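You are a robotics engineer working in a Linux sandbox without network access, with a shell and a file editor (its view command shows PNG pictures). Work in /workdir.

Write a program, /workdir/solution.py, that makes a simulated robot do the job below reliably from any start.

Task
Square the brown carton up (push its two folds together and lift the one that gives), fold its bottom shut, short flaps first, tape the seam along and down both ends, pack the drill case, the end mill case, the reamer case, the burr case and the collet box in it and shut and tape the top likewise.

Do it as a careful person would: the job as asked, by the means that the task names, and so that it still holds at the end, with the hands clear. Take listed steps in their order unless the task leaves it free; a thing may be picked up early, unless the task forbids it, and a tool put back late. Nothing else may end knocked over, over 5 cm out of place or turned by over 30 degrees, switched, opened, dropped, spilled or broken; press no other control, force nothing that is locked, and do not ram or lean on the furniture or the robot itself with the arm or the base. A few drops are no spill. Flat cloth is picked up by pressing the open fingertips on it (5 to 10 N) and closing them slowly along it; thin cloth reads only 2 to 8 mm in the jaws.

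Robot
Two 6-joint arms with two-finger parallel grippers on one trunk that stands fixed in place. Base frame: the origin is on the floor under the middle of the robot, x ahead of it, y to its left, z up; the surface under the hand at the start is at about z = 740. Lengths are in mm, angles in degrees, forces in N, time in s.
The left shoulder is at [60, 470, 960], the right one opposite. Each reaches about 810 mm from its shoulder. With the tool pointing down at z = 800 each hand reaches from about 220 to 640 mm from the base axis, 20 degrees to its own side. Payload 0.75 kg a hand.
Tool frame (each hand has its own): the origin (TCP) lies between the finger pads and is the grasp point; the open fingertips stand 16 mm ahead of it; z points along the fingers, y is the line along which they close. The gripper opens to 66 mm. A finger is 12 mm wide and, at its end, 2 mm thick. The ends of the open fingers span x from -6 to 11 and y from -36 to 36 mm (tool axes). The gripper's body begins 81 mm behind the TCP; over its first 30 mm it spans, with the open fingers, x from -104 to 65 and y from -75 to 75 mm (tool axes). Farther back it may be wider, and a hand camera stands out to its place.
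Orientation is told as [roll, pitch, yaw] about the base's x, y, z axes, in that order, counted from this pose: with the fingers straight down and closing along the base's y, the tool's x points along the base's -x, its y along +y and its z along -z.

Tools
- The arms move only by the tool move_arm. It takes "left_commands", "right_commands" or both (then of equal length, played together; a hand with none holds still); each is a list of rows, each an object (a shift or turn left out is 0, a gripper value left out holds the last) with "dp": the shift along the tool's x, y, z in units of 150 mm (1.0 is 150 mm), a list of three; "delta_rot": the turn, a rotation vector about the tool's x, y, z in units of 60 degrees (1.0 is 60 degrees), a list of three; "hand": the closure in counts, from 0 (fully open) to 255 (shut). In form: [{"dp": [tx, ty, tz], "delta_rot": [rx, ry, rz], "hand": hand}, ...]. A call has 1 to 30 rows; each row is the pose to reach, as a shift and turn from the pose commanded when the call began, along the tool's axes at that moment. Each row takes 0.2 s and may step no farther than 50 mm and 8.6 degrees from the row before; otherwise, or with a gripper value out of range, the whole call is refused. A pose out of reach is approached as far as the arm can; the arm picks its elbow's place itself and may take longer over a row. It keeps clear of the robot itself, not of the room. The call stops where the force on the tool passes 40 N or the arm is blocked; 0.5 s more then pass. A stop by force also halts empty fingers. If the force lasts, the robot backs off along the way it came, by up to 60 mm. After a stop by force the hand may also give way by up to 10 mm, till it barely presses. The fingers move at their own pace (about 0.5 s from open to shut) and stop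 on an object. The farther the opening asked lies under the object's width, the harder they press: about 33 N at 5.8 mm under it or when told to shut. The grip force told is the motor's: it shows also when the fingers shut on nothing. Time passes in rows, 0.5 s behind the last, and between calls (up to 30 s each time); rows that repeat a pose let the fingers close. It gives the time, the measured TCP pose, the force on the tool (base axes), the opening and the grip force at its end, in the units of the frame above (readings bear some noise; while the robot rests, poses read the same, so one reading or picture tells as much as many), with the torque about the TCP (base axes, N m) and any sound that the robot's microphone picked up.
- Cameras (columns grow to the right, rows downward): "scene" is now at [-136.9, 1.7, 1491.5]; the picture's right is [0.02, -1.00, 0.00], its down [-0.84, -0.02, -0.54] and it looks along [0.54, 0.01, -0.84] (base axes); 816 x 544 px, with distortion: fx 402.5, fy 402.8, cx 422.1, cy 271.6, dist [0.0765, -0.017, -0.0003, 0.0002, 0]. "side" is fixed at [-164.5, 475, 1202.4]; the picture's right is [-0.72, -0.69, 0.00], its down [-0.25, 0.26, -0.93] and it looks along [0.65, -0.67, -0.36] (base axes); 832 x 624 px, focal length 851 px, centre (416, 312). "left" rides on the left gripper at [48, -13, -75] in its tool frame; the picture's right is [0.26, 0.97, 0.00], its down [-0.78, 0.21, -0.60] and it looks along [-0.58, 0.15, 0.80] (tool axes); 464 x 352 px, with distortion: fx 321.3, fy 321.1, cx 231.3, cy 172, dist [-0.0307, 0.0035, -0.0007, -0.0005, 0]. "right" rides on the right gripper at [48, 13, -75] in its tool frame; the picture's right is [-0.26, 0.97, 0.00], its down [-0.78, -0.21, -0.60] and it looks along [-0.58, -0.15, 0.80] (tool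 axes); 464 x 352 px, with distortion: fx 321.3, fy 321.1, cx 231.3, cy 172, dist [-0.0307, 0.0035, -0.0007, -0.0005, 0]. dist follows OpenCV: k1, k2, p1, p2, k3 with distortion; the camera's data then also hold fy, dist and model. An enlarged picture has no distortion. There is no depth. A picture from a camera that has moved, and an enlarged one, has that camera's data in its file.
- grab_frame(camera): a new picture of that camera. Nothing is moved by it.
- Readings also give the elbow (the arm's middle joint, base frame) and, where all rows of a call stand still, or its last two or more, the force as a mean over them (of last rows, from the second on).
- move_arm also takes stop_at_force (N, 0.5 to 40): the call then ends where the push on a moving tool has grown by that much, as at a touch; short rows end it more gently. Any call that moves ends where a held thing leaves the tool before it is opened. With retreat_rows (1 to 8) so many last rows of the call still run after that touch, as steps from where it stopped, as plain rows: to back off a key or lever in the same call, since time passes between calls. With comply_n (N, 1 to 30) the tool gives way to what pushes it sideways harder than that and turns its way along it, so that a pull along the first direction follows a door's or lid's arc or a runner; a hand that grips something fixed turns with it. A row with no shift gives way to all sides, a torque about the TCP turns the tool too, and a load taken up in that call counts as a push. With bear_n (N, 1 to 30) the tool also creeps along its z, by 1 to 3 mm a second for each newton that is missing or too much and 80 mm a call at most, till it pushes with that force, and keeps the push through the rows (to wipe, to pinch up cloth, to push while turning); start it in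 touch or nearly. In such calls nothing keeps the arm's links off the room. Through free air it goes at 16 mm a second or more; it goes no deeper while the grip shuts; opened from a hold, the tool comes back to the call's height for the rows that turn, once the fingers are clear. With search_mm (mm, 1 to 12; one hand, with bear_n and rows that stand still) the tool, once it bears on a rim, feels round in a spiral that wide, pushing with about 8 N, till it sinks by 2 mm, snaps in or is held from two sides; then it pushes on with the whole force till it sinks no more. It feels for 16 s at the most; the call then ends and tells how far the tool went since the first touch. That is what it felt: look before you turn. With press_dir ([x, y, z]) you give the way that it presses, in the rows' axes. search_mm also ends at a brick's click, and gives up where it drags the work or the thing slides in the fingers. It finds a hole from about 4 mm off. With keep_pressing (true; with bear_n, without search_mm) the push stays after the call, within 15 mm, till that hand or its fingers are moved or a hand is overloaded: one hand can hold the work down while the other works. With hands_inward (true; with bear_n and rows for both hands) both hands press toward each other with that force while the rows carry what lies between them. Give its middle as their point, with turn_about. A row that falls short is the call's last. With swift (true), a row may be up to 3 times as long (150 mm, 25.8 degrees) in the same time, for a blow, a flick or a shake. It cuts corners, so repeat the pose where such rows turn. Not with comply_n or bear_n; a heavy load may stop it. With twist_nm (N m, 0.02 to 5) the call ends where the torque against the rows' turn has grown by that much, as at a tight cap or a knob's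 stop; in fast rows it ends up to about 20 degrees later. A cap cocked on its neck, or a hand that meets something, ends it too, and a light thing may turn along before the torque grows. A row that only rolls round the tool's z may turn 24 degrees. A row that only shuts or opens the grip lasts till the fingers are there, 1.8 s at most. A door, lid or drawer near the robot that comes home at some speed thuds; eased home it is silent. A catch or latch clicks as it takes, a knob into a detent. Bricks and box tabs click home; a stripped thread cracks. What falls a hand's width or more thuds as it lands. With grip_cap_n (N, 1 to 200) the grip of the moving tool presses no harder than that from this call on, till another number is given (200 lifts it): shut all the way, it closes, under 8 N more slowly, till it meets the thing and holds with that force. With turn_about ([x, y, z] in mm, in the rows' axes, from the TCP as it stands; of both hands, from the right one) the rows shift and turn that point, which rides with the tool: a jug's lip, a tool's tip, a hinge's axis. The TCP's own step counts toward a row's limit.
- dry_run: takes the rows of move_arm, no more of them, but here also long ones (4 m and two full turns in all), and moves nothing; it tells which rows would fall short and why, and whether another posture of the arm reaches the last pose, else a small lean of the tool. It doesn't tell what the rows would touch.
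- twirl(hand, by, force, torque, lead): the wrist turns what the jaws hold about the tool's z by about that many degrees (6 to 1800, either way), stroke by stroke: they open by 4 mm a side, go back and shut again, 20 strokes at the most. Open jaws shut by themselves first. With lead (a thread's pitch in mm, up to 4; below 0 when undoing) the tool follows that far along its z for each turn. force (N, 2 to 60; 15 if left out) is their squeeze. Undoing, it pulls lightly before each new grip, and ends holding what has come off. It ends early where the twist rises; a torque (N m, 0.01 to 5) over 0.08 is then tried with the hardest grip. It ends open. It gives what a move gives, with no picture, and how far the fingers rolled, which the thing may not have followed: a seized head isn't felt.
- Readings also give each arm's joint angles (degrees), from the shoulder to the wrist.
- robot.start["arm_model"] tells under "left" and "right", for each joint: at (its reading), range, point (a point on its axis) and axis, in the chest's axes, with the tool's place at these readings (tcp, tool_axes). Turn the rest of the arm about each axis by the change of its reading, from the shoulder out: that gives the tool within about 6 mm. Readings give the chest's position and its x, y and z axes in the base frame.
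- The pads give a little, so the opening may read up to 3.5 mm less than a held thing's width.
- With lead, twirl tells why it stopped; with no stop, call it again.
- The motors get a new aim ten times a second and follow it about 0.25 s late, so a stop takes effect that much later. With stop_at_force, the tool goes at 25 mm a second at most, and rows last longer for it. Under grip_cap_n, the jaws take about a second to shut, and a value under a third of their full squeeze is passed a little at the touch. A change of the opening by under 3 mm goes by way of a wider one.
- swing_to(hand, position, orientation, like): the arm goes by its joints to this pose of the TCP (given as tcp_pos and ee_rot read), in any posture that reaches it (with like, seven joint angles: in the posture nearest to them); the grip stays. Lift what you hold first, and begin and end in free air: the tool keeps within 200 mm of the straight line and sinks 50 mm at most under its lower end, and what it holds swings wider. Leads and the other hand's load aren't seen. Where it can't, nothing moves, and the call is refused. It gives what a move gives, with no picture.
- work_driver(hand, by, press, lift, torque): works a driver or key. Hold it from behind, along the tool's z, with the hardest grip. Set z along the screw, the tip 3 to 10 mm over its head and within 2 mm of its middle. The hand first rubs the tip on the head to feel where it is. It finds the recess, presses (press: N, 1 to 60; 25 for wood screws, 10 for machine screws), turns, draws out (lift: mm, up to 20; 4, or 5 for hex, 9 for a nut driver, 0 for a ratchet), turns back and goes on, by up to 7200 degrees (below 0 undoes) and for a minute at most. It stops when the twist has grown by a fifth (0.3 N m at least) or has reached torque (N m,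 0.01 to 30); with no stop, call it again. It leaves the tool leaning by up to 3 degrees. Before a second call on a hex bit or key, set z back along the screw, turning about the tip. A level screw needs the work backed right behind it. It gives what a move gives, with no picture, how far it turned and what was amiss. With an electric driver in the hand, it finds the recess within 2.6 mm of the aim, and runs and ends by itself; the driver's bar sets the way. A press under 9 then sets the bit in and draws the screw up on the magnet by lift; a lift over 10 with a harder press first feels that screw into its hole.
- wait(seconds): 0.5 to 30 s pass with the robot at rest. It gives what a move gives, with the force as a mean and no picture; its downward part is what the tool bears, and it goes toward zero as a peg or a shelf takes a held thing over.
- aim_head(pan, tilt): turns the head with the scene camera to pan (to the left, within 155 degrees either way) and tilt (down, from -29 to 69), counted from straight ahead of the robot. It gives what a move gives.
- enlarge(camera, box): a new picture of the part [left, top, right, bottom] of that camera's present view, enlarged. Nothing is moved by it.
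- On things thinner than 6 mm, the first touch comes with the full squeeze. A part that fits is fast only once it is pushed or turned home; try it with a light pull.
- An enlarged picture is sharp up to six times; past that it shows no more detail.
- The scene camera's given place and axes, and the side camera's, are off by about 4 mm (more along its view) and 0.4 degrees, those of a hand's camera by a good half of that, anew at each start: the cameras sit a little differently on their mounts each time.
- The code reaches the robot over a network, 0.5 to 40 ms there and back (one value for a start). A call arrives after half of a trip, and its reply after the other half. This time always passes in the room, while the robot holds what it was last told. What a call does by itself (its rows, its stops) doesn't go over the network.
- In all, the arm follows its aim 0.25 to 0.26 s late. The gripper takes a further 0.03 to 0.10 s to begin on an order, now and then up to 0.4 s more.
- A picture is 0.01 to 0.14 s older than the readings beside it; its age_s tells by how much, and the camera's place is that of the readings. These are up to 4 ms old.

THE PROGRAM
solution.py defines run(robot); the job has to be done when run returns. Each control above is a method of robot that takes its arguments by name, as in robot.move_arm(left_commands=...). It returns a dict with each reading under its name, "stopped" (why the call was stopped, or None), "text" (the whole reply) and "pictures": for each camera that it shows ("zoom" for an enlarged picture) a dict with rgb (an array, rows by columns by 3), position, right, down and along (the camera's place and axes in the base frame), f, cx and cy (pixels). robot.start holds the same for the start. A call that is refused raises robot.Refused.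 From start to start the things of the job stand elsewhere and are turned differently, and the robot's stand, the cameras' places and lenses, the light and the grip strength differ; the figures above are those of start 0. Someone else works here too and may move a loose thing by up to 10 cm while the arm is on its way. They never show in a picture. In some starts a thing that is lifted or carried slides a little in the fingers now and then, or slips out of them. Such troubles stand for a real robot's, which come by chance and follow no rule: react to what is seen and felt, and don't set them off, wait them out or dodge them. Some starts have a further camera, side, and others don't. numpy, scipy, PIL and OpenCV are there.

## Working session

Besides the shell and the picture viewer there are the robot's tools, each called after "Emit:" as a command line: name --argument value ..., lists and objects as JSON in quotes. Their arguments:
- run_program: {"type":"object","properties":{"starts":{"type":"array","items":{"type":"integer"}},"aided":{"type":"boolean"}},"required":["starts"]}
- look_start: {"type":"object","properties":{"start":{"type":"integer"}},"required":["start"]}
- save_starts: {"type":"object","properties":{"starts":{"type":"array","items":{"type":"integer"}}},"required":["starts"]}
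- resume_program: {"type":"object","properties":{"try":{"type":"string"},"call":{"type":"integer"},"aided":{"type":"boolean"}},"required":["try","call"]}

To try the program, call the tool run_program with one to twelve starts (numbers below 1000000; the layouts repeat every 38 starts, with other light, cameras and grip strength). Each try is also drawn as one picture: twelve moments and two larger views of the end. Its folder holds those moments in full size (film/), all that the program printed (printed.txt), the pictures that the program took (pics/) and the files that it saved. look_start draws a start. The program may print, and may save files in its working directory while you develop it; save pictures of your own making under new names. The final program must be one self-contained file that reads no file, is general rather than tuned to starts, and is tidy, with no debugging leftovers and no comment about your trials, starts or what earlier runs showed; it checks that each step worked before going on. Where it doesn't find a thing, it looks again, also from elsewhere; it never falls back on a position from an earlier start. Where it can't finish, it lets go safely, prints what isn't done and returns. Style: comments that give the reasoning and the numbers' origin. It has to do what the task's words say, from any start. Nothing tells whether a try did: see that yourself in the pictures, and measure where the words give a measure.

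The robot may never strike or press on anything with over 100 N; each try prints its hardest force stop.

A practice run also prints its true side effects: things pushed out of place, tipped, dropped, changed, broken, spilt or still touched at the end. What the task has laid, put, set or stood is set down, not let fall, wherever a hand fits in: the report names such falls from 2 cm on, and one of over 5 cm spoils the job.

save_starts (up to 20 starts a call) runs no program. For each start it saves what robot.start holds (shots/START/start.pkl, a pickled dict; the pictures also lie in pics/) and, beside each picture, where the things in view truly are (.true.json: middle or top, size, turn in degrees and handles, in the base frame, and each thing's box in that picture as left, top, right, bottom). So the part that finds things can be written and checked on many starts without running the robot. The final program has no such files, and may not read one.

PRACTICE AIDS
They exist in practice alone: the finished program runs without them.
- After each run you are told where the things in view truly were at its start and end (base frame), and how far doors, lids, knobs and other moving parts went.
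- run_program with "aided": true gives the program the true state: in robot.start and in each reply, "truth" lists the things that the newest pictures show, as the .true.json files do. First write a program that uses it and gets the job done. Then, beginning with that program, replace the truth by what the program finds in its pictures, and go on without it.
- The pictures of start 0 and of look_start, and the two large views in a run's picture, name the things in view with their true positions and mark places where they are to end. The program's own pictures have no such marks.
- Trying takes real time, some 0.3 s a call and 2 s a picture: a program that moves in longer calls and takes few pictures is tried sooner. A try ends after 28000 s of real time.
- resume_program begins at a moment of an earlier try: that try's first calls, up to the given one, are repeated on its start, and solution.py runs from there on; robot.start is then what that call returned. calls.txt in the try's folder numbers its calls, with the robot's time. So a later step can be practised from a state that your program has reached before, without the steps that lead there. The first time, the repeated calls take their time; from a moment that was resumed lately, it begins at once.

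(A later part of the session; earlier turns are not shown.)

```bash
cd /workdir && cat src/d_eyes.py src/e_paths.py
```

```text
# ---------------------------------------------------------------------------------------------
# Looking

# Pan and tilt of the head: the first shows the whole table, the others are for looking again.
HEAD = [(-8, 50), (12, 54), (-30, 48)]
WHOLE_TABLE = vec(450, -150, TABLE), 1500

# Postures in which the head's camera sees both open fingers against the table: the place of the
# fingertips, the heading, lean and roll of `leaning`, and which way the wrist is bent. Of many
# such, these leave the least doubt about the joints' zeros (under 2 mm at the fingertips).
SHOWINGS = {LEFT: [(290, 110, 890, -40, 80, 30, 0), (430, 40, 880, -100, 40, 180, 0),
                   (280, 140, 880, -150, 30, -30, 0), (300, 140, 930, -110, 80, 60, 0),
                   (330, 20, 980, -40, 90, 60, 0), (390, 30, 840, -120, 40, 0, 1)],
            RIGHT: [(300, -440, 860, 60, 60, 0, 0), (350, -300, 980, 10, 90, 0, 0),
                    (280, -120, 940, 90, 80, 180, 0), (430, -140, 850, 60, 60, 0, 1),
                    (320, -370, 950, 60, 90, 120, 1), (430, -200, 850, 130, 30, -150, 1)]}

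# How far the camera's place and axes (as told) and each arm's joint zeros (as measured) may be off.
DOUBT = np.r_[4, 4, 6, 0.4, 0.4, 0.4, [1, 0.5, 0.8, 2, 2, 2.5] * 2]


class Eyes:
    """The head's camera, brought into agreement with the arms, and the hands' cameras."""

    def __init__(self, motion):
        self.motion, self.mounting, self.white = motion, np.zeros(6), None
        self.head = self.whole = self.backdrop = None
        self.sizes = {hand: motion.robot.start['pictures'][hand]['rgb'].shape[1::-1] for hand in HANDS}

    def aim(self, head):
        if head != self.head:
            self.motion.call('aim_head', pan=head[0], tilt=head[1])
            self.whole = self.motion.call('grab_frame', camera='scene')['pictures']['scene']
            self.head = head

    def view(self, point, width, head=HEAD[0]):
        """A picture from the head of about `width` mm round a point."""
        self.aim(head)
        whole = View(self.whole, vec(0, 0, 255))
        size = vec(*whole.shape[::-1])
        part = size * min(1, width * whole.scale(point) / size[0])
        corner = np.clip(whole.pixels(point)[0] - part / 2, 0, size - part)
        box = np.int32([*corner, *(corner + part)]).tolist()
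        view = View(self.motion.call('enlarge', camera='scene', box=box)['pictures']['zoom'], self.white)
        self.white = view.white
        return view.remounted(self.mounting)

    def hand_view(self, hand):
        """A picture from a hand, placed where the hand truly is."""
        view = View(self.motion.call('enlarge', camera=hand, box=[0, 0, *self.sizes[hand]])['pictures']['zoom'])
        q = self.motion.joints(hand)
        true, read = (chain(hand, angles)[0] for angles in (q, q - self.motion.arms[hand].zero))
        turn = true.R @ read.R.T
        view.position, view.frame = true.p + turn @ (view.position - read.p), turn @ view.frame
        return view

    def calibrate(self):
        """Show the fingers to the head's camera, and find the camera's error and the joints'
        zeros that put them where they were seen."""
        motion, sightings, empty = self.motion, [], self.view(*WHOLE_TABLE)
        for pair in zip(*SHOWINGS.values()):
            motion.travel({hand: postures(hand, tip_at(vec(x, y, z), leaning(heading(way), lean, roll)))[0][bent]
                           for hand, (x, y, z, way, lean, roll, bent) in zip(HANDS, pair)},
                          {LEFT: 66, RIGHT: 66})
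            for hand in HANDS:
                view = self.view(tip_of(motion.pose(hand)), 300)
                sightings += [(hand, motion.joints(hand), view, side, pixel)
                              for side, pixel in find_tips(view, motion.pose(hand), empty).items()]
        motion.rest(*HANDS)

        def misses(errors):
            zeros, rows = dict(zip(HANDS, errors[6:].reshape(2, 6))), []
            for hand, q, view, side, pixel in sightings:
                end = tip_of(chain(hand, q + zeros[hand])[0], side)
                rows.append((view.remounted(errors[:6]).pixels(end)[0] - pixel) / view.scale(end))
            return np.reshape(rows, (-1, 2))

        # A fingertip is found within about 1 mm; a wrong find loses its weight round by round.
        errors, weights = np.zeros(18), np.ones(len(sightings))
        for tolerance in (8, 4, 2.5, 2.5):
            errors = least_squares(lambda x: np.r_[(misses(x).T * weights).ravel(), x / DOUBT], errors).x
            weights = 1 / (1 + np.sum(misses(errors) ** 2, axis=1) / tolerance ** 2)
        for hand, zero in zip(HANDS, errors[6:].reshape(2, 6)):
            if sum(weight > 0.5 for weight, seen in zip(weights, sightings) if seen[0] == hand) < 6:
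                raise Trouble(f'the {hand} fingers were not seen well enough to aim them')
            motion.set_zero(hand, zero)
        self.mounting = errors[:6]
        return misses(errors)

    def search(self, name, find, point, width):
        """Look near a point, then more widely and with the head turned elsewhere."""
        looks = [(point, width, HEAD[0]), (point, width + 300, HEAD[0])]
        looks += [(vec(450, y, TABLE), 800, head) for head in HEAD for y in (150, -200, -550)]
        for look in looks:
            found = find(self.view(*look))
            if found is not None:
                return found
        raise Trouble(f'the {name} was not found')

    def map_table(self, things):
        """Map the table, and note the card-coloured drawings behind it."""
        view = self.view(*WHOLE_TABLE)
        card = np.uint8(view.coloured('card') > 0.2) & ~cv2.dilate(view.outline(*things), np.ones((15, 15)))
        self.backdrop = view, cv2.dilate(card, np.ones((5, 5)))
        return TableMap(view, things)

    def card(self, view):
        """Evidence for the carton alone: none from the drawings, the tape or the orange case."""
        evidence = view.evidence('card')
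        doubtful = np.maximum(view.taken_over(*self.backdrop), ramp(view.strength, 0.5, 0.65))
        return np.float32(np.where(evidence > 0, evidence * (1 - doubtful), evidence))


# ---------------------------------------------------------------------------------------------
# Where the hands go on the carton

# The rim's height when the carton stands on its bottom, and when it stands on its open flaps.
UPRIGHT, ON_FLAPS = TABLE + 98, TABLE + 172

# The carton is folded and taped where both hands reach over it, and turned so that the right
# wrist can take the gun round both ends. It is packed where both hands reach its floor.
FOLDING = Carton(382, -105, 138, 0, ON_FLAPS, (0, 0, 0, 0))
PACKING = Carton(352, 0, 92, 0, UPRIGHT, (0, 0, -70, -70))

FLAT = lattice((-175, 175), (-123, 123), (0, 10), 35)       # points of the flat carton


def pressing_flat(place, height=0, push=0):
    """The open jaws on the middle of the flat carton, which is 12 mm thick there."""
    return tip_at(vec(*place[:2], TABLE + 12 + height), rot(Z, place[2] + 90) @ DOWN, -push * Z)


SLIDE = 13                                  # room for a fingertip beside each fold


def squaring(place, angle, push=0, inward=0):
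    """The left hand against the flat carton's left fold and the right hand on its right one,
    which has risen on an arc by `angle` (2 when flat). They push together along the diagonal,
    and the right one also `inward` along its wall. The carton has first been slid against the
    left. At a lean of 24 a finger's edge is nearly upright, and bears on the crease itself."""
    way, middle = heading(place[2]), vec(*place[:2], TABLE)
    fold = middle - ((LONG + SHORT) / 2 + SLIDE) * way
    wall = way * cos(angle) + Z * sin(angle)
    corner = fold + LONG * way + 3.5 * Z + SHORT * wall
    diagonal = unit(corner - fold)
    left = leaning(way, np.interp(angle, [10, 40, 90], [25, 40, 46]), -90)
    right = leaning(-way, np.interp(angle, [10, 35, 90, 135], [24, 36, 42, 28]), 90)
    return (tip_at(fold + Z, left, 0.9 * push * (diagonal @ way) * way - 3 * Z),
            tip_at(corner, right, -push * diagonal - inward * wall))


def beside_folds(place, height, push=0):
    """Both hands' fingertips `height` over the table, clear of the flat carton's folds."""
    left, right = (pose._replace(p=pose.p + (TABLE + 2 + height - tip_of(pose)[2]) * Z, push=-push * Z)
                   for pose in squaring(place, 0))
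    return left, right._replace(p=right.p + 2 * SLIDE * heading(place[2]))


def holding(middle, yaw, roll, pitch, push=0, gap=0):
    """Both hands pressing on the middles of the short walls. The right fingertips are a pivot;
    the open left jaws, which lie across at `roll` 0, turn the carton about its length. The left
    fingers point `pitch` away from the side that is uppermost at roll 0."""
    along = heading(yaw)
    jaws = rot(along, roll) @ heading(yaw - 90)
    fingers = -along * cos(pitch) - np.cross(jaws, along) * sin(pitch)
    reach = (LONG / 2 + 3 + gap) * along
    return (tip_at(middle + reach, axes(fingers, jaws), -push * along),
            tip_at(middle - reach, leaning(heading(90 + 0.45 * (yaw - 90)), 68), push * along))


def standing_up(middle, yaw, roll, push=0, gap=0):
    """A quarter turn takes the top, which lies away from the robot, down."""
    return holding(middle, yaw, roll, 22 * cos(roll), push, gap)


def turning_over(middle, yaw, roll, push=0, gap=0):
    """A half turn from roll 180 to 0. The pitch keeps the left wrist over the table and within
    its range."""
    return holding(middle, yaw, roll, np.interp(cos(roll), [-1, 1], [-42, 35]), push, gap)


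def short_flap(carton, hand, inward, height, push=(0, 0)):
    """A hand, open by 56 mm, with its inner finger at a place measured from its short flap's
    crease, pushing inward and down. The other finger stays outside the wall."""
    hinge, _, way = carton.sides[HANDS.index(hand)]
    R = leaning(way, 12, 90) @ rot(Y, -4)
    return tip_at(hinge + inward * way + (height - 3) * Z, R, push[0] * way - push[1] * Z,
                  side=np.sign(R[:, 1] @ way) * 28)


def short_flaps(carton):
    """Pairs of poses that fold the right hand's short flap and then the left one's, with the 4 N
    that a crease takes. Pushed at once, only the weaker would give, and the carton would slide.
    So the other hand backs the wall meanwhile: the left from outside with its inner finger, and
    the right, whose flap is down by then, with its outer one."""
    left, right = (partial(short_flap, carton, hand) for hand in HANDS)
    arc = [(50 * sin(angle) - 4 * cos(angle), 50 * cos(angle), (4 * cos(angle), 4 * sin(angle)))
           for angle in range(0, 106, 15)]
    pairs = [(left(-35, 85), right(-35, 85)), (left(-24, -8), right(-22, 50)), (left(-6, -8), right(-4, 50))]
    pairs += [(left(-6, -8, (max(how[2][0], 0), 0)), right(*how)) for how in arc]
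    pairs += [(left(*how), right(52, -15, (0, 3))) for how in ((-20, -5), (-22, 50), (-4, 50))]
    pairs += [(left(*how), right(52, -15, (max(how[2][0], 0), 3))) for how in arc]
    return pairs + [(left(*how), right(*how)) for how in ((46, -20, (0, 2)), (36, -36))]


def on_flap(carton, side, angle, radius, gap=0):
    """The point `gap` off the outer face of a flap at an angle, and that face's normal."""
    hinge, _, inward = carton.sides[side]
    normal = Z * sin(angle) - inward * cos(angle)
    return hinge + inward + radius * (Z * cos(angle) + inward * sin(angle)) + (2 + gap) * normal, normal


NEAR, FAR = 2, 3


def long_flaps(carton, angle, pushes=(0, 0), gap=0, beyond=0, roll=None):
    """The right fingertips on the near long flap and one open left finger on the far one. Once
    these are flat, the left hand rolls to 0, which puts a finger on each. Under flaps that are
    spread the hands come in flatter and more from the side."""
    spread = [-70, 0]
    radius = np.interp(angle, [30, 90], [58, 50]) + beyond
    (far, out_far), (near, out_near) = (on_flap(carton, side, angle, radius, gap) for side in (FAR, NEAR))
    way = -heading(carton.yaw - np.interp(angle, spread, [60, 25]))
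    left = leaning(way, 43, np.interp(angle, [0, 90], [-100, -60]) if roll is None else roll)
    way = heading(carton.yaw - np.interp(angle, spread + [90], [52, 65, 90]))
    right = leaning(way, np.interp(angle, spread + [90], [54, 37, 30]), 85)
    # The fingertips pass each other by 30 mm, so they push along their line lest the carton turn.
    slant = 30 * cos(angle) / ((near - far) @ carton.across) * carton.along
    return (tip_at(far + 25 * carton.along, left, -pushes[0] * (out_far + slant), side=31),
            tip_at(near - 5 * carton.along, right, -pushes[1] * (out_near - slant)))


def spreading(carton, angle, pushes=(0, 0), gap=0, beyond=0):
    """The shut left fingers inside the far long flap and the open right ones inside the near
    one, which they bend outward by `angle`. Their taper keeps them off a flap that is upright."""
    poses = []
    for side, push, taper in zip((FAR, NEAR), pushes, (13, 22)):
        inside = 2 + gap + np.interp(angle, [0, 30, 90], [taper, 9, 2])
        point, normal = on_flap(carton, side, -angle, 57 + beyond, -inside)
        if side == FAR:
            R = leaning(-carton.along, 25, -90)
        else:
            R, point = leaning(-carton.across, np.interp(angle, [0, 60], [24, 5]), 180), point + 5 * carton.along
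        poses.append(tip_at(point, R, push * normal))
    return poses


# In the gun's frame: the axle of the roller, and the tool on the handle. The fingers lean
# towards the roller, so that they are near the gun's middle and clear of its roll.
ROLLER, GUN_WEIGHT = vec(141.5, -50.5, 0), 5.4
GUN_SHAPE = [((-91, -17.5, 0), (122, 20, 34)), ((69, 0, -2), (168, 125, 54))]


def gun_grip(lean):
    return Pose(vec(-50, -17.5, -1), axes(vec(sin(lean), 0, -cos(lean)), -Y))


def on_gun(place, lean=46):
    """The tool on the gun that lies at a place. Once lifted, the gun sags to a lean of 50."""
    grip = gun_grip(lean)
    return Pose(placed(grip.p, place, GUN_HEIGHT), rot(Z, place[2]) @ grip.R)


BEFORE_END = -160, 15, 282                  # where a strip is begun, for `gunning`


def gunning(carton, grip, along, height, tilt, push=(0, 0)):
    """The tool when the gun's roller is `along` the seam and `height` over the rim, and pushes
    along and up. The handle points at the roller in the direction `tilt`: 270 is straight down."""
    frame = np.column_stack([carton.along * cos(angle) + Z * sin(angle) for angle in (tilt, tilt - 90)]
                            + [carton.across])
    lever, force = frame @ (ROLLER - grip.p), push[0] * carton.along + push[1] * Z
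    return Pose(carton.rim + along * carton.along + height * Z - lever, frame @ grip.R,
                np.r_[force, np.cross(lever / 1000, force)])


# ---------------------------------------------------------------------------------------------
# Where the hands go with the cases

# Each case lies across the carton. Its place along and across, and the height of what it rests
# on: only flat cases lie at the ends, where the short flaps have to be bent down to stay shut.
# Then its tilt while it is put in, and the fingers' lean and place ahead of its middle: with
# these the gripper's rail, camera and mount pass the walls and flaps by 13 mm or more.
Slot = namedtuple('Slot', 'along across rest tilt lean ahead')
SLOTS = {'drill case': Slot(-56, -8, 0, 26, 18, 26), 'end mill case': Slot(56, -8, 0, -26, 18, 26),
         'reamer case': Slot(0, -5, 0, 0, 12, 24), 'burr case': Slot(0, 22, 26, 0, 6, 22),
         'collet box': Slot(0, -46, 26, 0, 18, 0)}

# A way to hold a case: the turn from the case's length to the way in which the fingers lean,
# that lean and one to the side, and how far they are ahead of its middle.
Grasp = namedtuple('Grasp', 'turn lean sideways ahead')


def grasps(name, packing):
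    """When a case is only moved on the table, the fingers may lean until the camera nears it,
    and sideways until one is 3 mm over the table and the other 6 mm under the lid."""
    size, slot = CASES[name][1], SLOTS[name]
    turns = range(0, 360, 90 if size[0] == size[1] else 180)
    if packing:
        return [Grasp(turn, slot.lean, 0, slot.ahead) for turn in turns]
    most = min(24, np.degrees((size[2] - 9) / (size[1] + 16)))
    return [Grasp(turn, lean, k * most, ahead) for k in (0, -0.5, 0.5, -1, 1)
            for ahead in {0, -slot.ahead, slot.ahead} for lean in range(-20, 51, 10) for turn in turns]


def in_hand(name, grasp):
    """The tool in the axes of a case whose x is the way of the lean, from its underside's middle."""
    size = CASES[name][1]
    height = max(8, size[2] - 30, 3 + (size[1] / 2 + 8) * abs(sin(grasp.sideways)))
    return tip_at(vec(grasp.ahead, 0, height), rot(X, grasp.sideways) @ leaning(X, grasp.lean))


def on_table(name, grasp, place):
    tool, turn = in_hand(name, grasp), rot(Z, place[2] + grasp.turn)
    return Pose(vec(*place[:2], TABLE) + turn @ tool.p, turn @ tool.R)


def in_carton(name, grasp, carton, height=0, share=1):
    """The tool with a case `height` over its slot; with `share` 0, level over the middle."""
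    along, across, rest, tilt = SLOTS[name][:4]
    up = Z * cos(share * tilt) + carton.along * sin(share * tilt)
    frame = np.column_stack([-carton.across, np.cross(carton.across, up), up])
    height += rest - (DEPTH - 4) + CASES[name][1][1] / 2 * abs(sin(share * tilt))
    middle = carton.rim + share * along * carton.along + across * carton.across + height * Z
    tool = in_hand(name, grasp)
    return Pose(middle + frame @ tool.p, frame @ tool.R)


def drawing(hand, point, way, lean, roll):
    """The shut fingertips come down on a point and draw it along `way`, pressing with 6 N. They
    lean away from the shoulder, which lengthens the arm's reach."""
    out = unit((point - SHOULDER[hand]) * (1, 1, 0))
    R = leaning(out, lean, roll)
    return [tip_at(point + 70 * Z - 25 * out, R), tip_at(point + 15 * Z, R), tip_at(point, R, -6 * Z),
            tip_at(point + way, R, -6 * Z), tip_at(point + way + 15 * Z, R), tip_at(point + way + 70 * Z - 10 * out, R)]


def case_box(name, place, beside=0):
    size = CASES[name][1]
    return Box(vec(*place[:2], TABLE + size[2] / 2), rot(Z, place[2]), size / 2 + beside * Y)


def footprint(name, place, beside=0):
    half = CASES[name][1] * (0.5, 0.5, 0) + beside * Y
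    return placed(half * [(x, y, 0) for x in (-1, -0.66, -0.33, 0, 0.33, 0.66, 1) for y in (-1, 0, 1)], place)


def carton_boxes(carton):
    return [Box(corner + (a + b) / 2, axes(b, a), vec(4, np.linalg.norm(a), np.linalg.norm(b)) / 2)
            for corner, a, b in carton.panels()]


def hand_points(pose, opening):
    return pose.p + np.vstack([BODY, finger_points(opening)]) @ pose.R.T


def ease(hand, pose, opening, obstacles):
    """The room (mm or degrees) that a hand has at a pose with its wrist bent down: to its arm's
    limits, to the wrist's singularity and to the obstacles."""
    q = postures(hand, pose)[0][0]
    spare = min(nearest_posture(hand, pose, q)[1], q[4] - 10)
    return spare - 100 if spare < 4 else min(2 * spare, clearance(hand_points(pose, opening), obstacles))


def lifting(hand, pose, height):
    """From a grasp straight up, and on up towards the shoulder, where the arm reaches higher."""
    inward = unit((SHOULDER[hand] - pose.p) * (1, 1, 0))
    return [pose, shifted(pose, 45 * Z), shifted(pose, height * (Z + 0.2 * inward))]
```

```bash
cd /workdir && cat src/f_plan.py; sed -n 1,330p src/g_job.py
```

```text
# ---------------------------------------------------------------------------------------------
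# Planning

def gun_boxes(place):
    return [Box(placed(vec(*middle), place, GUN_HEIGHT), rot(Z, place[2]), vec(*size) / 2)
            for middle, size in GUN_SHAPE]


def flat_sweep(places):
    """Points that the flat carton passes when it is dragged through places."""
    return np.vstack([placed(FLAT, a + k * (b - a)) for a, b in zip(places, places[1:])
                      for k in np.linspace(0, 1, 2 + int(np.abs(b - a) @ (1, 1, 3) / 30))])


def stirred(start, via, end):
    """Places that turn the flat carton at `via`. Two fingertips have too little grip to turn it
    on the spot; while it slides in small circles, the table hardly resists 15 degrees a round."""
    count = 12 * int(np.ceil(abs(end[2] - start[2]) / 15))
    circles = [vec(*via[:2], start[2] + (end[2] - start[2]) * k / count) + 18 * heading(30 * k)
               for k in range(count)]
    return [start, *circles, end]


def plan_drag(start, obstacles):
    """Places that take the flat carton to where it is squared, with its left fold to the left.
    It is turned where there is room, and kept to the right as far as the gun lets the right
    hand work there, since that leaves more of the table to the cases."""
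    start, best = vec(*start[:2], wrap(start[2] + 90) - 90), (-np.inf, None)
    for end in (vec(x, y, -90) for y in range(-250, -124, 25) for x in (400, 380, 420, 440)):
        room = min(clearance(hand_points(beside_folds(end, 0)[1], 0), obstacles),
                   clearance(placed(FLAT, end), obstacles), 25)
        cost = 0.04 * (end[1] + 250) + 0.03 * abs(end[0] - 400)
        for share in (0.5, 1, 0) if room - cost > best[0] else ():
            via = (start + share * (end - start))[:2]
            places = [start, vec(*via, start[2]), vec(*via, -90), end]
            score = min(room, clearance(flat_sweep(places), obstacles)) - cost
            best = max(best, (score, places), key=lambda option: option[0])
    return best[1]


def traffic(drag, gun):
    """Points that the carton, the gun or a hand will pass near the table."""
    lying = lying_middle(vec(*drag[-1][:2], 0, 0)) + 75 * Y
    cartons = [FOLDING._replace(height=UPRIGHT), PACKING]
    pairs = [squaring(drag[-1], angle) for angle in (0, 40, 90)]
    pairs += [standing_up(lying, 90, 0, gap=gap) for gap in (0, 25)]
    pairs += [turning_over(carton.rim - DEPTH / 2 * Z, carton.yaw, 0, gap=gap)
              for carton in cartons for gap in (0, 25)]
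    points = [hand_points(pose, 60) for pair in pairs for pose in pair]
    points += [flat_sweep(stirred(drag[0], drag[1], drag[-1])), hand_points(on_gun(gun), 60)]
    points += [placed(lattice(*block(*part)[[0, -1]].T), gun, GUN_HEIGHT) for part in GUN_SHAPE]
    points += [placed(lattice((-105, 105), (-80, 80), (0, 0)), vec(*cartons[0][:3]) * k
                      + vec(*cartons[1][:3]) * (1 - k)) for k in (0, 0.5, 1)]
    return np.vstack(points)


class Layout:
    """The cases on the table: how to hold them, and where to put them out of the way. Each
    choice is rated by its least room (mm), up to what is ample."""
    AMPLE = 12
    FINGER = 14                             # what an open finger takes up beside a case
    SIDES = {LEFT: range(400, -60, -15), RIGHT: range(-760, -400, 15)}

    def __init__(self, table, fixed, passing, cases):
        self.table, self.fixed, self.cases = table, fixed, cases
        self.room = {name: table.room(passing[passing[:, 2] < TABLE + size[2] + 15])
                     for name, (_, size) in CASES.items()}
        self.carton = []                    # its boxes as it is now
        self.carry = 100                    # how high a case is lifted to pass over the rest
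        self.parked = set()

    def others(self, name, beside=0):
        return [case_box(other, place, beside) for other, place in self.cases.items() if other != name]

    def obstacles(self, name):
        return self.fixed + self.carton + self.others(name)

    def aside(self, name, place):
        return self.room[name][self.table.cells(footprint(name, place))].min() - 12

    def apart(self, name, place):
        return min(clearance(footprint(name, place, self.FINGER), self.obstacles(name)),
                   clearance(footprint(name, place), self.others(name, self.FINGER)))

    def packable(self, name, place):
        return self.packing(name, place, PACKING)[0] - 4        # the carton is set down within 4 mm

    def in_the_way(self, name):
        return self.aside(name, self.cases[name]) < -3

    def to_move(self):
        """The cases in the carton's way, and once those that would be hard to pack; leftmost first."""
        return [name for name, place in sorted(self.cases.items(), key=lambda item: -item[1][1])
                if self.in_the_way(name) or name not in self.parked and self.packable(name, place) < 0]

    def hold_room(self, name, place, hand, grasp, obstacles, height):
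        room = self.AMPLE
        for pose in lifting(hand, on_table(name, grasp, place), height):
            room = room if room < -50 else min(room, ease(hand, pose, CASES[name][1][1] + 16, obstacles))
        return room

    def packing(self, name, place, carton):
        """The room, hand and grasp that are best for taking a case from a place into the carton."""
        obstacles = carton_boxes(carton) + self.fixed + self.others(name)
        return max(((self.hold_room(name, place, hand, grasp, obstacles, 190), hand, grasp)
                    for hand in HANDS for grasp in grasps(name, packing=True)), key=lambda option: option[0])

    def holds(self, name, place, hand, options):
        """Those grasps that serve at a place, the roomiest and plainest first."""
        obstacles = self.obstacles(name)
        rooms = {grasp: self.hold_room(name, place, hand, grasp, obstacles, self.carry) for grasp in options}
        return sorted((grasp for grasp in options if rooms[grasp] > -4),
                      key=lambda grasp: np.abs(grasp[1:]) @ (0.1, 0.5, 0.1) - rooms[grasp])

    def best_place(self, name, hand, options, xs, ys, tests):
        best, move = 0, None
        for place in (vec(x, y, yaw) for yaw in (90, 0, 135, 45) for x in xs for y in ys):
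            room = self.AMPLE - 4
            for test in tests:
                room = room if room <= best else min(room, test(name, place))
            for turned in (place, place + (0, 0, 180)) if room > best else ():
                for grasp in self.holds(name, turned, hand, options)[:1]:
                    best, move = room, (hand, grasp, turned)
        return move

    def all_holds(self, name):
        holds = {hand: self.holds(name, self.cases[name], hand, grasps(name, packing=False))[:8] for hand in HANDS}
        return {hand: options for hand, options in holds.items() if options}

    def parking(self, name):
        """The hand, grasp and place for moving a case, or None. Each hand fills its own side from
        the far corner on. Failing that, a case that is in the way goes where it will have to be
        moved again: within the other hand's reach, or to wait for room near the carton."""
        holds = self.all_holds(name)
        sides = [(hand, range(590, 240, -15), self.SIDES[hand]) for hand in holds]
        searches = [(*side, (self.aside, self.apart, self.packable)) for side in sides]
        if len(holds) == 1:
            searches.append((*holds, range(400, 480, 15), (0, -15, 15, -30, 30), (self.apart,)))
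        if self.in_the_way(name):
            searches += [(*side, (self.aside, self.apart)) for side in sides]
        moves = (self.best_place(name, hand, holds[hand], *where) for hand, *where in searches)
        return next(filter(None, moves), None)

    def best_drawing(self, name, options):
        """Of (hand, point, way), the hand and path with the most room for it and the case, or None.
        Near full stretch the force reading runs wild, so 15 mm of reach are kept in hand."""
        place, obstacles, best = vec(*self.cases[name][:3]), self.obstacles(name), (-4, None)
        for hand, point, way in options:
            room = min(self.AMPLE, *(clearance(footprint(name, place + k * way), obstacles) for k in (0.3, 0.6, 1)))
            for lean, roll in ((lean, roll) for lean in (20, 32, 44, 54) for roll in (0, 90, -90)):
                path = drawing(hand, point, way, lean, roll)
                score = min(room, *(min(ease(hand, pose, 0, obstacles), postures(hand, pose)[1] - 15)
                                    for pose in path)) - lean / 20
                best = max(best, (score, (hand, path)), key=lambda option: option[0])
        return best[1]

    def drawing_near(self, name):
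        """For a case that no grasp reaches. Drawn by its nearer end, it also swings into line."""
        size, options = CASES[name][1], []
        ends = placed(np.array([(k * (size[0] / 2 - 16), 0, size[2]) for k in (-1, 1)]), self.cases[name])
        for turn, hand in ((turn, hand) for turn in (0, -25, 25, -50, 50) for hand in HANDS):
            point = min(ends, key=lambda end: np.linalg.norm(end - SHOULDER[hand]))
            options.append((hand, point, 65 * heading(azimuth(SHOULDER[hand] - point) + turn)))
        return self.best_drawing(name, options)

    def toppling(self, name):
        """For a case that stands on its narrow side: drawn across by its top, it falls flat."""
        place = self.cases[name]
        point = vec(*place[:2], TABLE + CASES[name][1][1])
        return self.best_drawing(name, [(hand, point, 35 * heading(place[2] + turn))
                                        for hand in HANDS for turn in (90, -90)])


# ---------------------------------------------------------------------------------------------
# The job

def moved(before, after, limit=12):
    """Whether two sightings (x, y, yaw, ...) differ by more than sightings do."""
    return np.hypot(*np.subtract(after[:2], before[:2])) > limit or abs(wrap(after[2] - before[2])) > 8


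class Job:
    """Each step begins with a look and ends with a check, so that it can be tried again."""

    def __init__(self, robot):
        self.motion = Motion(robot)
        self.eyes = Eyes(self.motion)
        self.layout = self.flat = self.drag = self.lying = self.carton = self.gun = None
        self.grip = None                    # how the right hand holds the gun
        self.held = None                    # the case in a hand, the hand, and the path it came by
        self.sunk = NONE                    # how far under its plan that hand found the table
        self.upset = set()                  # cases that may not lie label up any more

    # Looking

    def find(self, name, near, view):
        """A case that a hand has lost or missed may lie on any side, and then look like the gun's handle."""
        gun = [placed(solid, self.gun, GUN_HEIGHT) for solid, _ in GUN_PARTS]
        return find_case(view, name, vec(*near[:2], TABLE), (0, 90, 180) if name in self.upset else (0,), gun)

    def look_at_case(self, name, near=vec(460, 80, 0), width=800):
        return self.eyes.search(name, partial(self.find, name, near), vec(*near[:2], TABLE), width)

    def look_from_above(self, name):
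        """The carton may hide a case from the head, but not from a hand over it."""
        point, obstacles = vec(*self.layout.cases[name][:2], TABLE), self.layout.obstacles(name)
        options = [(hand, tip_at(point + 200 * Z - back * heading(way), leaning(heading(way), lean)))
                   for back, lean in ((50, -15), (120, 0)) for hand in HANDS for way in range(0, 360, 30)]
        hand, pose = max(options, key=lambda option: min(ease(*option, 66, obstacles), 30))
        self.motion.begin({hand: [pose]}, {hand: 66})
        seen = self.find(name, point, self.eyes.hand_view(hand))
        self.motion.rest(hand)
        return seen

    def locate(self, name):
        """Look for a case where it was, from above, and all over the table."""
        place = self.layout.cases[name]
        seen = self.find(name, place, self.eyes.view(vec(*place[:2], TABLE), 450))
        seen = self.look_from_above(name) if seen is None else seen
        self.layout.cases[name] = self.look_at_case(name, place) if seen is None else seen

    def look_at_gun(self, near, width=550):
        return self.eyes.search('tape gun', find_gun, vec(*near[:2], GUN_HEIGHT), width)

    def look_for(self, find, guess, height):
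        return self.eyes.search('carton', lambda view: find(view, self.eyes.card(view), guess),
                                vec(*guess[:2], height), 560)

    def look_at_flat(self):
        self.flat = self.look_for(find_flat_again, self.flat, TABLE)
        return self.flat

    def look_at_lying(self):
        self.lying = self.look_for(find_lying, self.lying, TABLE + SHORT / 2)
        return self.lying

    def look(self, **expected):
        self.carton = self.look_for(find_standing, self.carton._replace(**expected), self.carton.height - 40)
        return self.carton

    def approach(self, look, route, jaws):
        """Bring the hands to the start of a route over a thing. It may have been moved meanwhile,
        so look again from there; the first, unhindered look counts if the two agree."""
        found = look()
        for _ in range(3):
            self.motion.begin(route(found), jaws)
            if not moved(found, look()):
                return found
            self.motion.rest(*HANDS)
            found = look()
        raise Trouble('the work does not stay in its place')

    def survey(self):
        motion, eyes = self.motion, self.eyes
        motion.glide({hand: [motion.folded(hand), REST[hand]] for hand in HANDS})
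        eyes.calibrate()
        self.flat = eyes.search('flat carton', find_flat, vec(420, -270, TABLE), 800)
        self.gun = self.look_at_gun(vec(480, -570), 750)
        cases = {name: self.look_at_case(name) for name in CASES}
        table = eyes.map_table([placed(block(size * Z / 2, size), cases[name]) for name, (_, size) in CASES.items()]
                               + [placed(block(*part), self.gun, GUN_HEIGHT) for part in GUN_SHAPE]
                               + [placed(SHEET, self.flat)])
        fixed = [PLATE] + gun_boxes(self.gun) + table.behind()
        self.drag = plan_drag(self.flat, fixed)
        self.layout = Layout(table, fixed, traffic(self.drag, self.gun), cases)

    # The cases

    def aim_at(self, name, hand, grasp, height):
        """Bring the open hand over a case; its camera has the last look, from a little behind."""
        motion, cases, opening = self.motion, self.layout.cases, CASES[name][1][1] + 16
        place, obstacles = cases[name], self.layout.obstacles(name)
        pose = on_table(name, grasp, place)
        top = lifting(hand, pose, height)[-1]
        hovers = [shifted(lifting(hand, pose, up)[-1], -back * heading(place[2] + grasp.turn))
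                  for up, back in ((80, 45), (100, 25), (80, 10), (60, 0))]
        hover = max(hovers, key=lambda option: min(
            12, *(ease(hand, passed, opening, obstacles) for passed in blend(top, option, 4))))
        motion.travel({hand: postures(hand, top)[0][0]}, {hand: opening})
        motion.move(hand, hover)
        motion.trim(hand)
        seen = self.find(name, place, self.eyes.hand_view(hand))
        if seen is None:
            motion.move(hand, top)
            motion.rest(hand)
            self.locate(name)
            seen = cases[name]
            motion.travel({hand: postures(hand, top)[0][0]})
        turn = wrap(seen[2] - place[2], 360 / len(grasps(name, packing=True)))
        cases[name] = vec(*seen[:2], place[2] + turn, seen[3])
        if moved(place, cases[name], 20):
            raise Trouble(f'the {name} has been moved')

    def pick(self, name, hand, grasp, height):
        """Take a case and lift it. The cases are so low that the fingers first feel for the table."""
        motion = self.motion
        self.aim_at(name, hand, grasp, height)
        path = lifting(hand, on_table(name, grasp, self.layout.cases[name]), height)
        motion.move(hand, path[1])
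        motion.settle(hand)
        upset, self.upset = self.upset, self.upset | {name}
        gap = hand_points(path[0], motion.opening(hand))[:, 2].min() - TABLE
        motion.move(hand, shifted(path[0], -gap * Z), shifted(path[0], -(gap + 3) * Z)._replace(push=-3 * Z), step=10)
        self.sunk = (path[0].p[2] - gap - motion.pose(hand).p[2]) * Z
        if self.sunk[2] < -13:
            raise Trouble(f'the fingers came down on something, not beside the {name}')
        path = [shifted(pose, -self.sunk) for pose in path]
        motion.move(hand, path[0])
        motion.grip({hand: 0}, grip_cap_n=200)
        self.check_held(name, hand)
        self.held = name, hand, path
        motion.move(hand, *path[1:], step=20)
        self.check_held(name, hand)
        self.upset = upset

    def check_held(self, name, hand):
        if not -6 < self.motion.opening(hand) - CASES[name][1][1] < 5:
            raise Trouble(f'the {name} is not squarely in the jaws ({self.motion.opening(hand)} mm)')

    def set_down(self, path, opening):
        """Carry the case to the first pose of a path, and on till it bears on what is under it."""
        motion, (name, hand, _) = self.motion, self.held
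        motion.glide({hand: [postures(hand, path[0])[0][0]]})
        motion.trim(hand)
        motion.move(hand, *path[1:-1], step=15)
        motion.settle(hand)
        motion.move(hand, path[-1]._replace(push=-1.5 * Z), step=6)
        if motion.lag(hand)[2] < -15:
            raise Trouble(f'the {name} is caught on something above its place')
        motion.grip({hand: motion.opening(hand) + opening + 1})
        self.held = None
        motion.move(hand, *path[-2::-1], step=20)
        motion.rest(hand)

    def draw(self, name, plan):
        """Move a case under the fingertips; tells whether there was a way to."""
        if plan:
            motion, (hand, path) = self.motion, plan
            motion.travel({hand: postures(hand, path[0])[0][0]}, {hand: 0})
            motion.move(hand, path[1], step=15)
            motion.settle(hand)
            motion.move(hand, *path[2:], step=8)
            motion.rest(hand)
            self.upset.add(name)
            self.locate(name)
        return bool(plan)

    def lay_flat(self, name):
        """Find a case, and tip it over if it stands on a narrow side."""
        layout, (_, width, height) = self.layout, CASES[name][1]
        self.locate(name)
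        for _ in range(3):
            if layout.cases[name][3] != 90 or abs(width - height) < 5:
                return
            self.draw(name, layout.toppling(name))
        raise Trouble(f'the {name} stands on its edge')

    def improve(self, names):
        """Put the first of these cases that allows it in a better place, or else draw one nearer."""
        layout = self.layout
        for name in names:
            if move := layout.parking(name):
                hand, grasp, place = move
                self.pick(name, hand, grasp, layout.carry)
                self.set_down(lifting(hand, shifted(on_table(name, grasp, place), -self.sunk), layout.carry)[::-1], 16)
                layout.cases[name] = self.look_at_case(name, place, 400)
                layout.parked.add(name)
                return True
        return any(not layout.all_holds(name) and self.draw(name, layout.drawing_near(name)) for name in names)

    def clear_table(self):
        layout = self.layout
        layout.carton = [Box(vec(*self.flat[:2], TABLE), rot(Z, self.flat[2]), vec(175, 123, 12))]
        for name in CASES:
            self.lay_flat(name)
        for _ in range(3 * len(CASES)):
            if not self.improve(layout.to_move()):
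                break
        for name in filter(layout.in_the_way, CASES):
            raise Trouble(f'there is no room to move the {name} out of the way')

    def is_packed(self, name):
        return shows_inside(self.eyes.view(self.carton.rim, 400), self.carton, name)

    def pack(self, name):
        carton, layout = self.look(), self.layout
        layout.carton, layout.carry = carton_boxes(carton), 190
        if not self.is_packed(name):        # it may have slipped from the fingers over the carton
            self.lay_flat(name)
            for _ in range(3):
                if layout.packing(name, layout.cases[name], carton)[0] > 0 or not self.improve([name]):
                    break
            room, hand, grasp = layout.packing(name, layout.cases[name], carton)
            if room < -6:
                raise Trouble(f'the {name} cannot be taken from where it lies')
            self.pick(name, hand, grasp, 190)
            carton = self.carton if moved(carton, self.look()) else carton
            self.set_down([shifted(in_carton(name, grasp, carton, *how), -self.sunk)
                           for how in ((175, 0), (60, 0.8), (30, 1), (0, 1))], 8)
            if not self.is_packed(name):
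                raise Trouble(f'the {name} does not show in the carton')
        del layout.cases[name]

    # The carton

    def drag_flat(self):
        """Drag the flat carton under the open right fingertips, pressed on with 6 N. It follows
        only 60 % of their turn, so a large one is overdone, and made before it goes on its way."""
        motion, via, end = self.motion, self.drag[1], self.drag[-1]

        def places(start):
            start = vec(*start[:2], wrap(start[2] + 90) - 90)
            turn = end[2] - start[2]
            return stirred(start, via, end if abs(turn) < 16 else vec(*via[:2], start[2] + np.clip(1.4 * turn, -70, 70)))

        way = places(self.approach(self.look_at_flat, lambda start: {
            RIGHT: [pressing_flat(start, 70)] + [pressing_flat(place) for place in places(start)]}, {RIGHT: 66}))
        motion.move(RIGHT, pressing_flat(way[0], 15))
        motion.settle(RIGHT)
        motion.move(RIGHT, *(pressing_flat(place, push=6) for place in way), step=8, turn=2)
        motion.move(RIGHT, pressing_flat(way[-1]), pressing_flat(way[-1], 70))
        motion.rest(RIGHT)
        self.flat = self.eyes.search('flat carton', find_flat, vec(*way[-1][:2], TABLE), 600)

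    def place_flat(self):
        self.look_at_flat()
        for _ in range(6):
            if not moved(self.drag[-1], self.flat, 20):
                return
            self.drag_flat()
        raise Trouble('the flat carton does not follow the fingers')

    def start_fold(self, place, height):
        """Push the folds together and lift the right one; tells whether it gave, and if not lays
        the carton down again. The flat carton's creases lie only 3 mm off the line of the push,
        so the fold gives only to 22 N from a fingertip 3 to 9 mm over the table, which is felt
        for first. By 35 degrees, a fold that gives has brought the hands 16 mm closer."""
        motion, way = self.motion, heading(place[2])
        motion.both(beside_folds(place, 20))
        motion.settle(*HANDS)
        motion.both(beside_folds(place, 0, 3), step=5)
        level = tip_of(motion.pose(RIGHT))[2] + height
        for ahead, share in ((0, 1), (3, 0.8), (3, 0.7), (3, 0.6)):
            rise = level - tip_of(motion.pose(RIGHT))[2]
            motion.lift(RIGHT, share * rise * Z - ahead * way)
        offset = (motion.goal(RIGHT).p - squaring(place, 2)[1].p)[2] * Z

        def push(*steps):
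            pairs = [squaring(place, *how) for how in steps]
            motion.both(*((left, right._replace(p=right.p + offset)) for left, right in pairs), step=8)
            return np.linalg.norm(tip_of(motion.pose(LEFT)) - tip_of(motion.pose(RIGHT)))

        if push((2, 0), (2, 6), (2, 20), (4, 22)) - push((10, 20), (20, 13), (35, 8)) > 7:
            return True
        push((15, 8), (2, 4), (2, 0))
        motion.both(beside_folds(place, 8), beside_folds(place, 20))
        return False

    def square_up(self):
        """Lift the fold that gives, and take the carton as far past square as it springs back."""
        motion = self.motion
        self.place_flat()
        place = self.approach(self.look_at_flat, lambda place: by_hand(
            [beside_folds(place, 80)] + [squaring(place, angle) for angle in (2, 35, 65, 95)]), {LEFT: 0, RIGHT: 0})
        way = heading(place[2])
        if not any(self.start_fold(place, height) for height in (6.5, 8, 5)):
            raise Trouble('the fold did not give')
        motion.both(*(squaring(place, *how) for how in ((50, 6), (65, 5), (80, 4), (95, 3))), step=8)
        # From here the right fingertips' friction holds the carton, and the left make way.
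        motion.move(RIGHT, squaring(place, 98, inward=8)[1])
        motion.move(LEFT, *(shifted(motion.goal(LEFT), up * Z - back * way) for back, up in ((30, 15), (150, 165))))
        motion.move(RIGHT, *(squaring(place, angle, inward=inward)[1] for angle, inward in (
            (106, 6), (114, 4.5), (122, 3), (130, 1), (136, 1), (125, 1), (112, 1), (100, 1), (92, -2))), step=10)
        motion.move(RIGHT, *(shifted(motion.goal(RIGHT), 20 * Z + back * way) for back in (0, 50)), step=10)
        motion.rest(*HANDS)
        self.lying = vec(*(vec(*place[:2], 0) - 80 * way)[:2], place[2], 3)
        if abs(self.look_at_lying()[3]) > 25:
            raise Trouble('the carton has not stayed square')

    def stand_up(self):
        """Turn the carton onto its top flaps, so that its bottom is uppermost."""
        motion, high = self.motion, vec(*FOLDING[:2], TABLE + 165)

        def route(lying):
            middle, yaw = lying_middle(lying), lying[2] + 180
            way = [standing_up(middle + 120 * Z, yaw, 0, gap=70), standing_up(middle, yaw, 0, gap=25),
                   standing_up(middle, yaw, 0), standing_up(middle, yaw, 0, 10)]
            way += [standing_up(middle + k * (high - middle), yaw, roll, 10)
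                    for k, roll in ((0.3, 5), (0.6, 15), (1, 45))]
            return way + [standing_up(high, yaw + k * wrap(FOLDING.yaw - yaw), 45 + 45 * k, 10)
                          for k in (0.25, 0.5, 0.75, 1)]

        way = route(self.approach(self.look_at_lying, lambda lying: by_hand(route(lying)), {LEFT: 60, RIGHT: 0}))
        motion.both(way[1])
        motion.settle(*HANDS)
        motion.both(*way[2:4], step=8)
        motion.both(*way[4:], step=12, turn=4)
        middle = FOLDING.rim - 50 * Z
        motion.both(*(standing_up(middle, FOLDING.yaw, 90, *how) for how in ((10, 0), (0, 3), (0, 20))), step=8)
        left, right = standing_up(middle + 168 * Z, FOLDING.yaw, 90, gap=45)
        motion.both((tip_at(tip_of(left), rot(FOLDING.across, -35) @ left.R), right))
```

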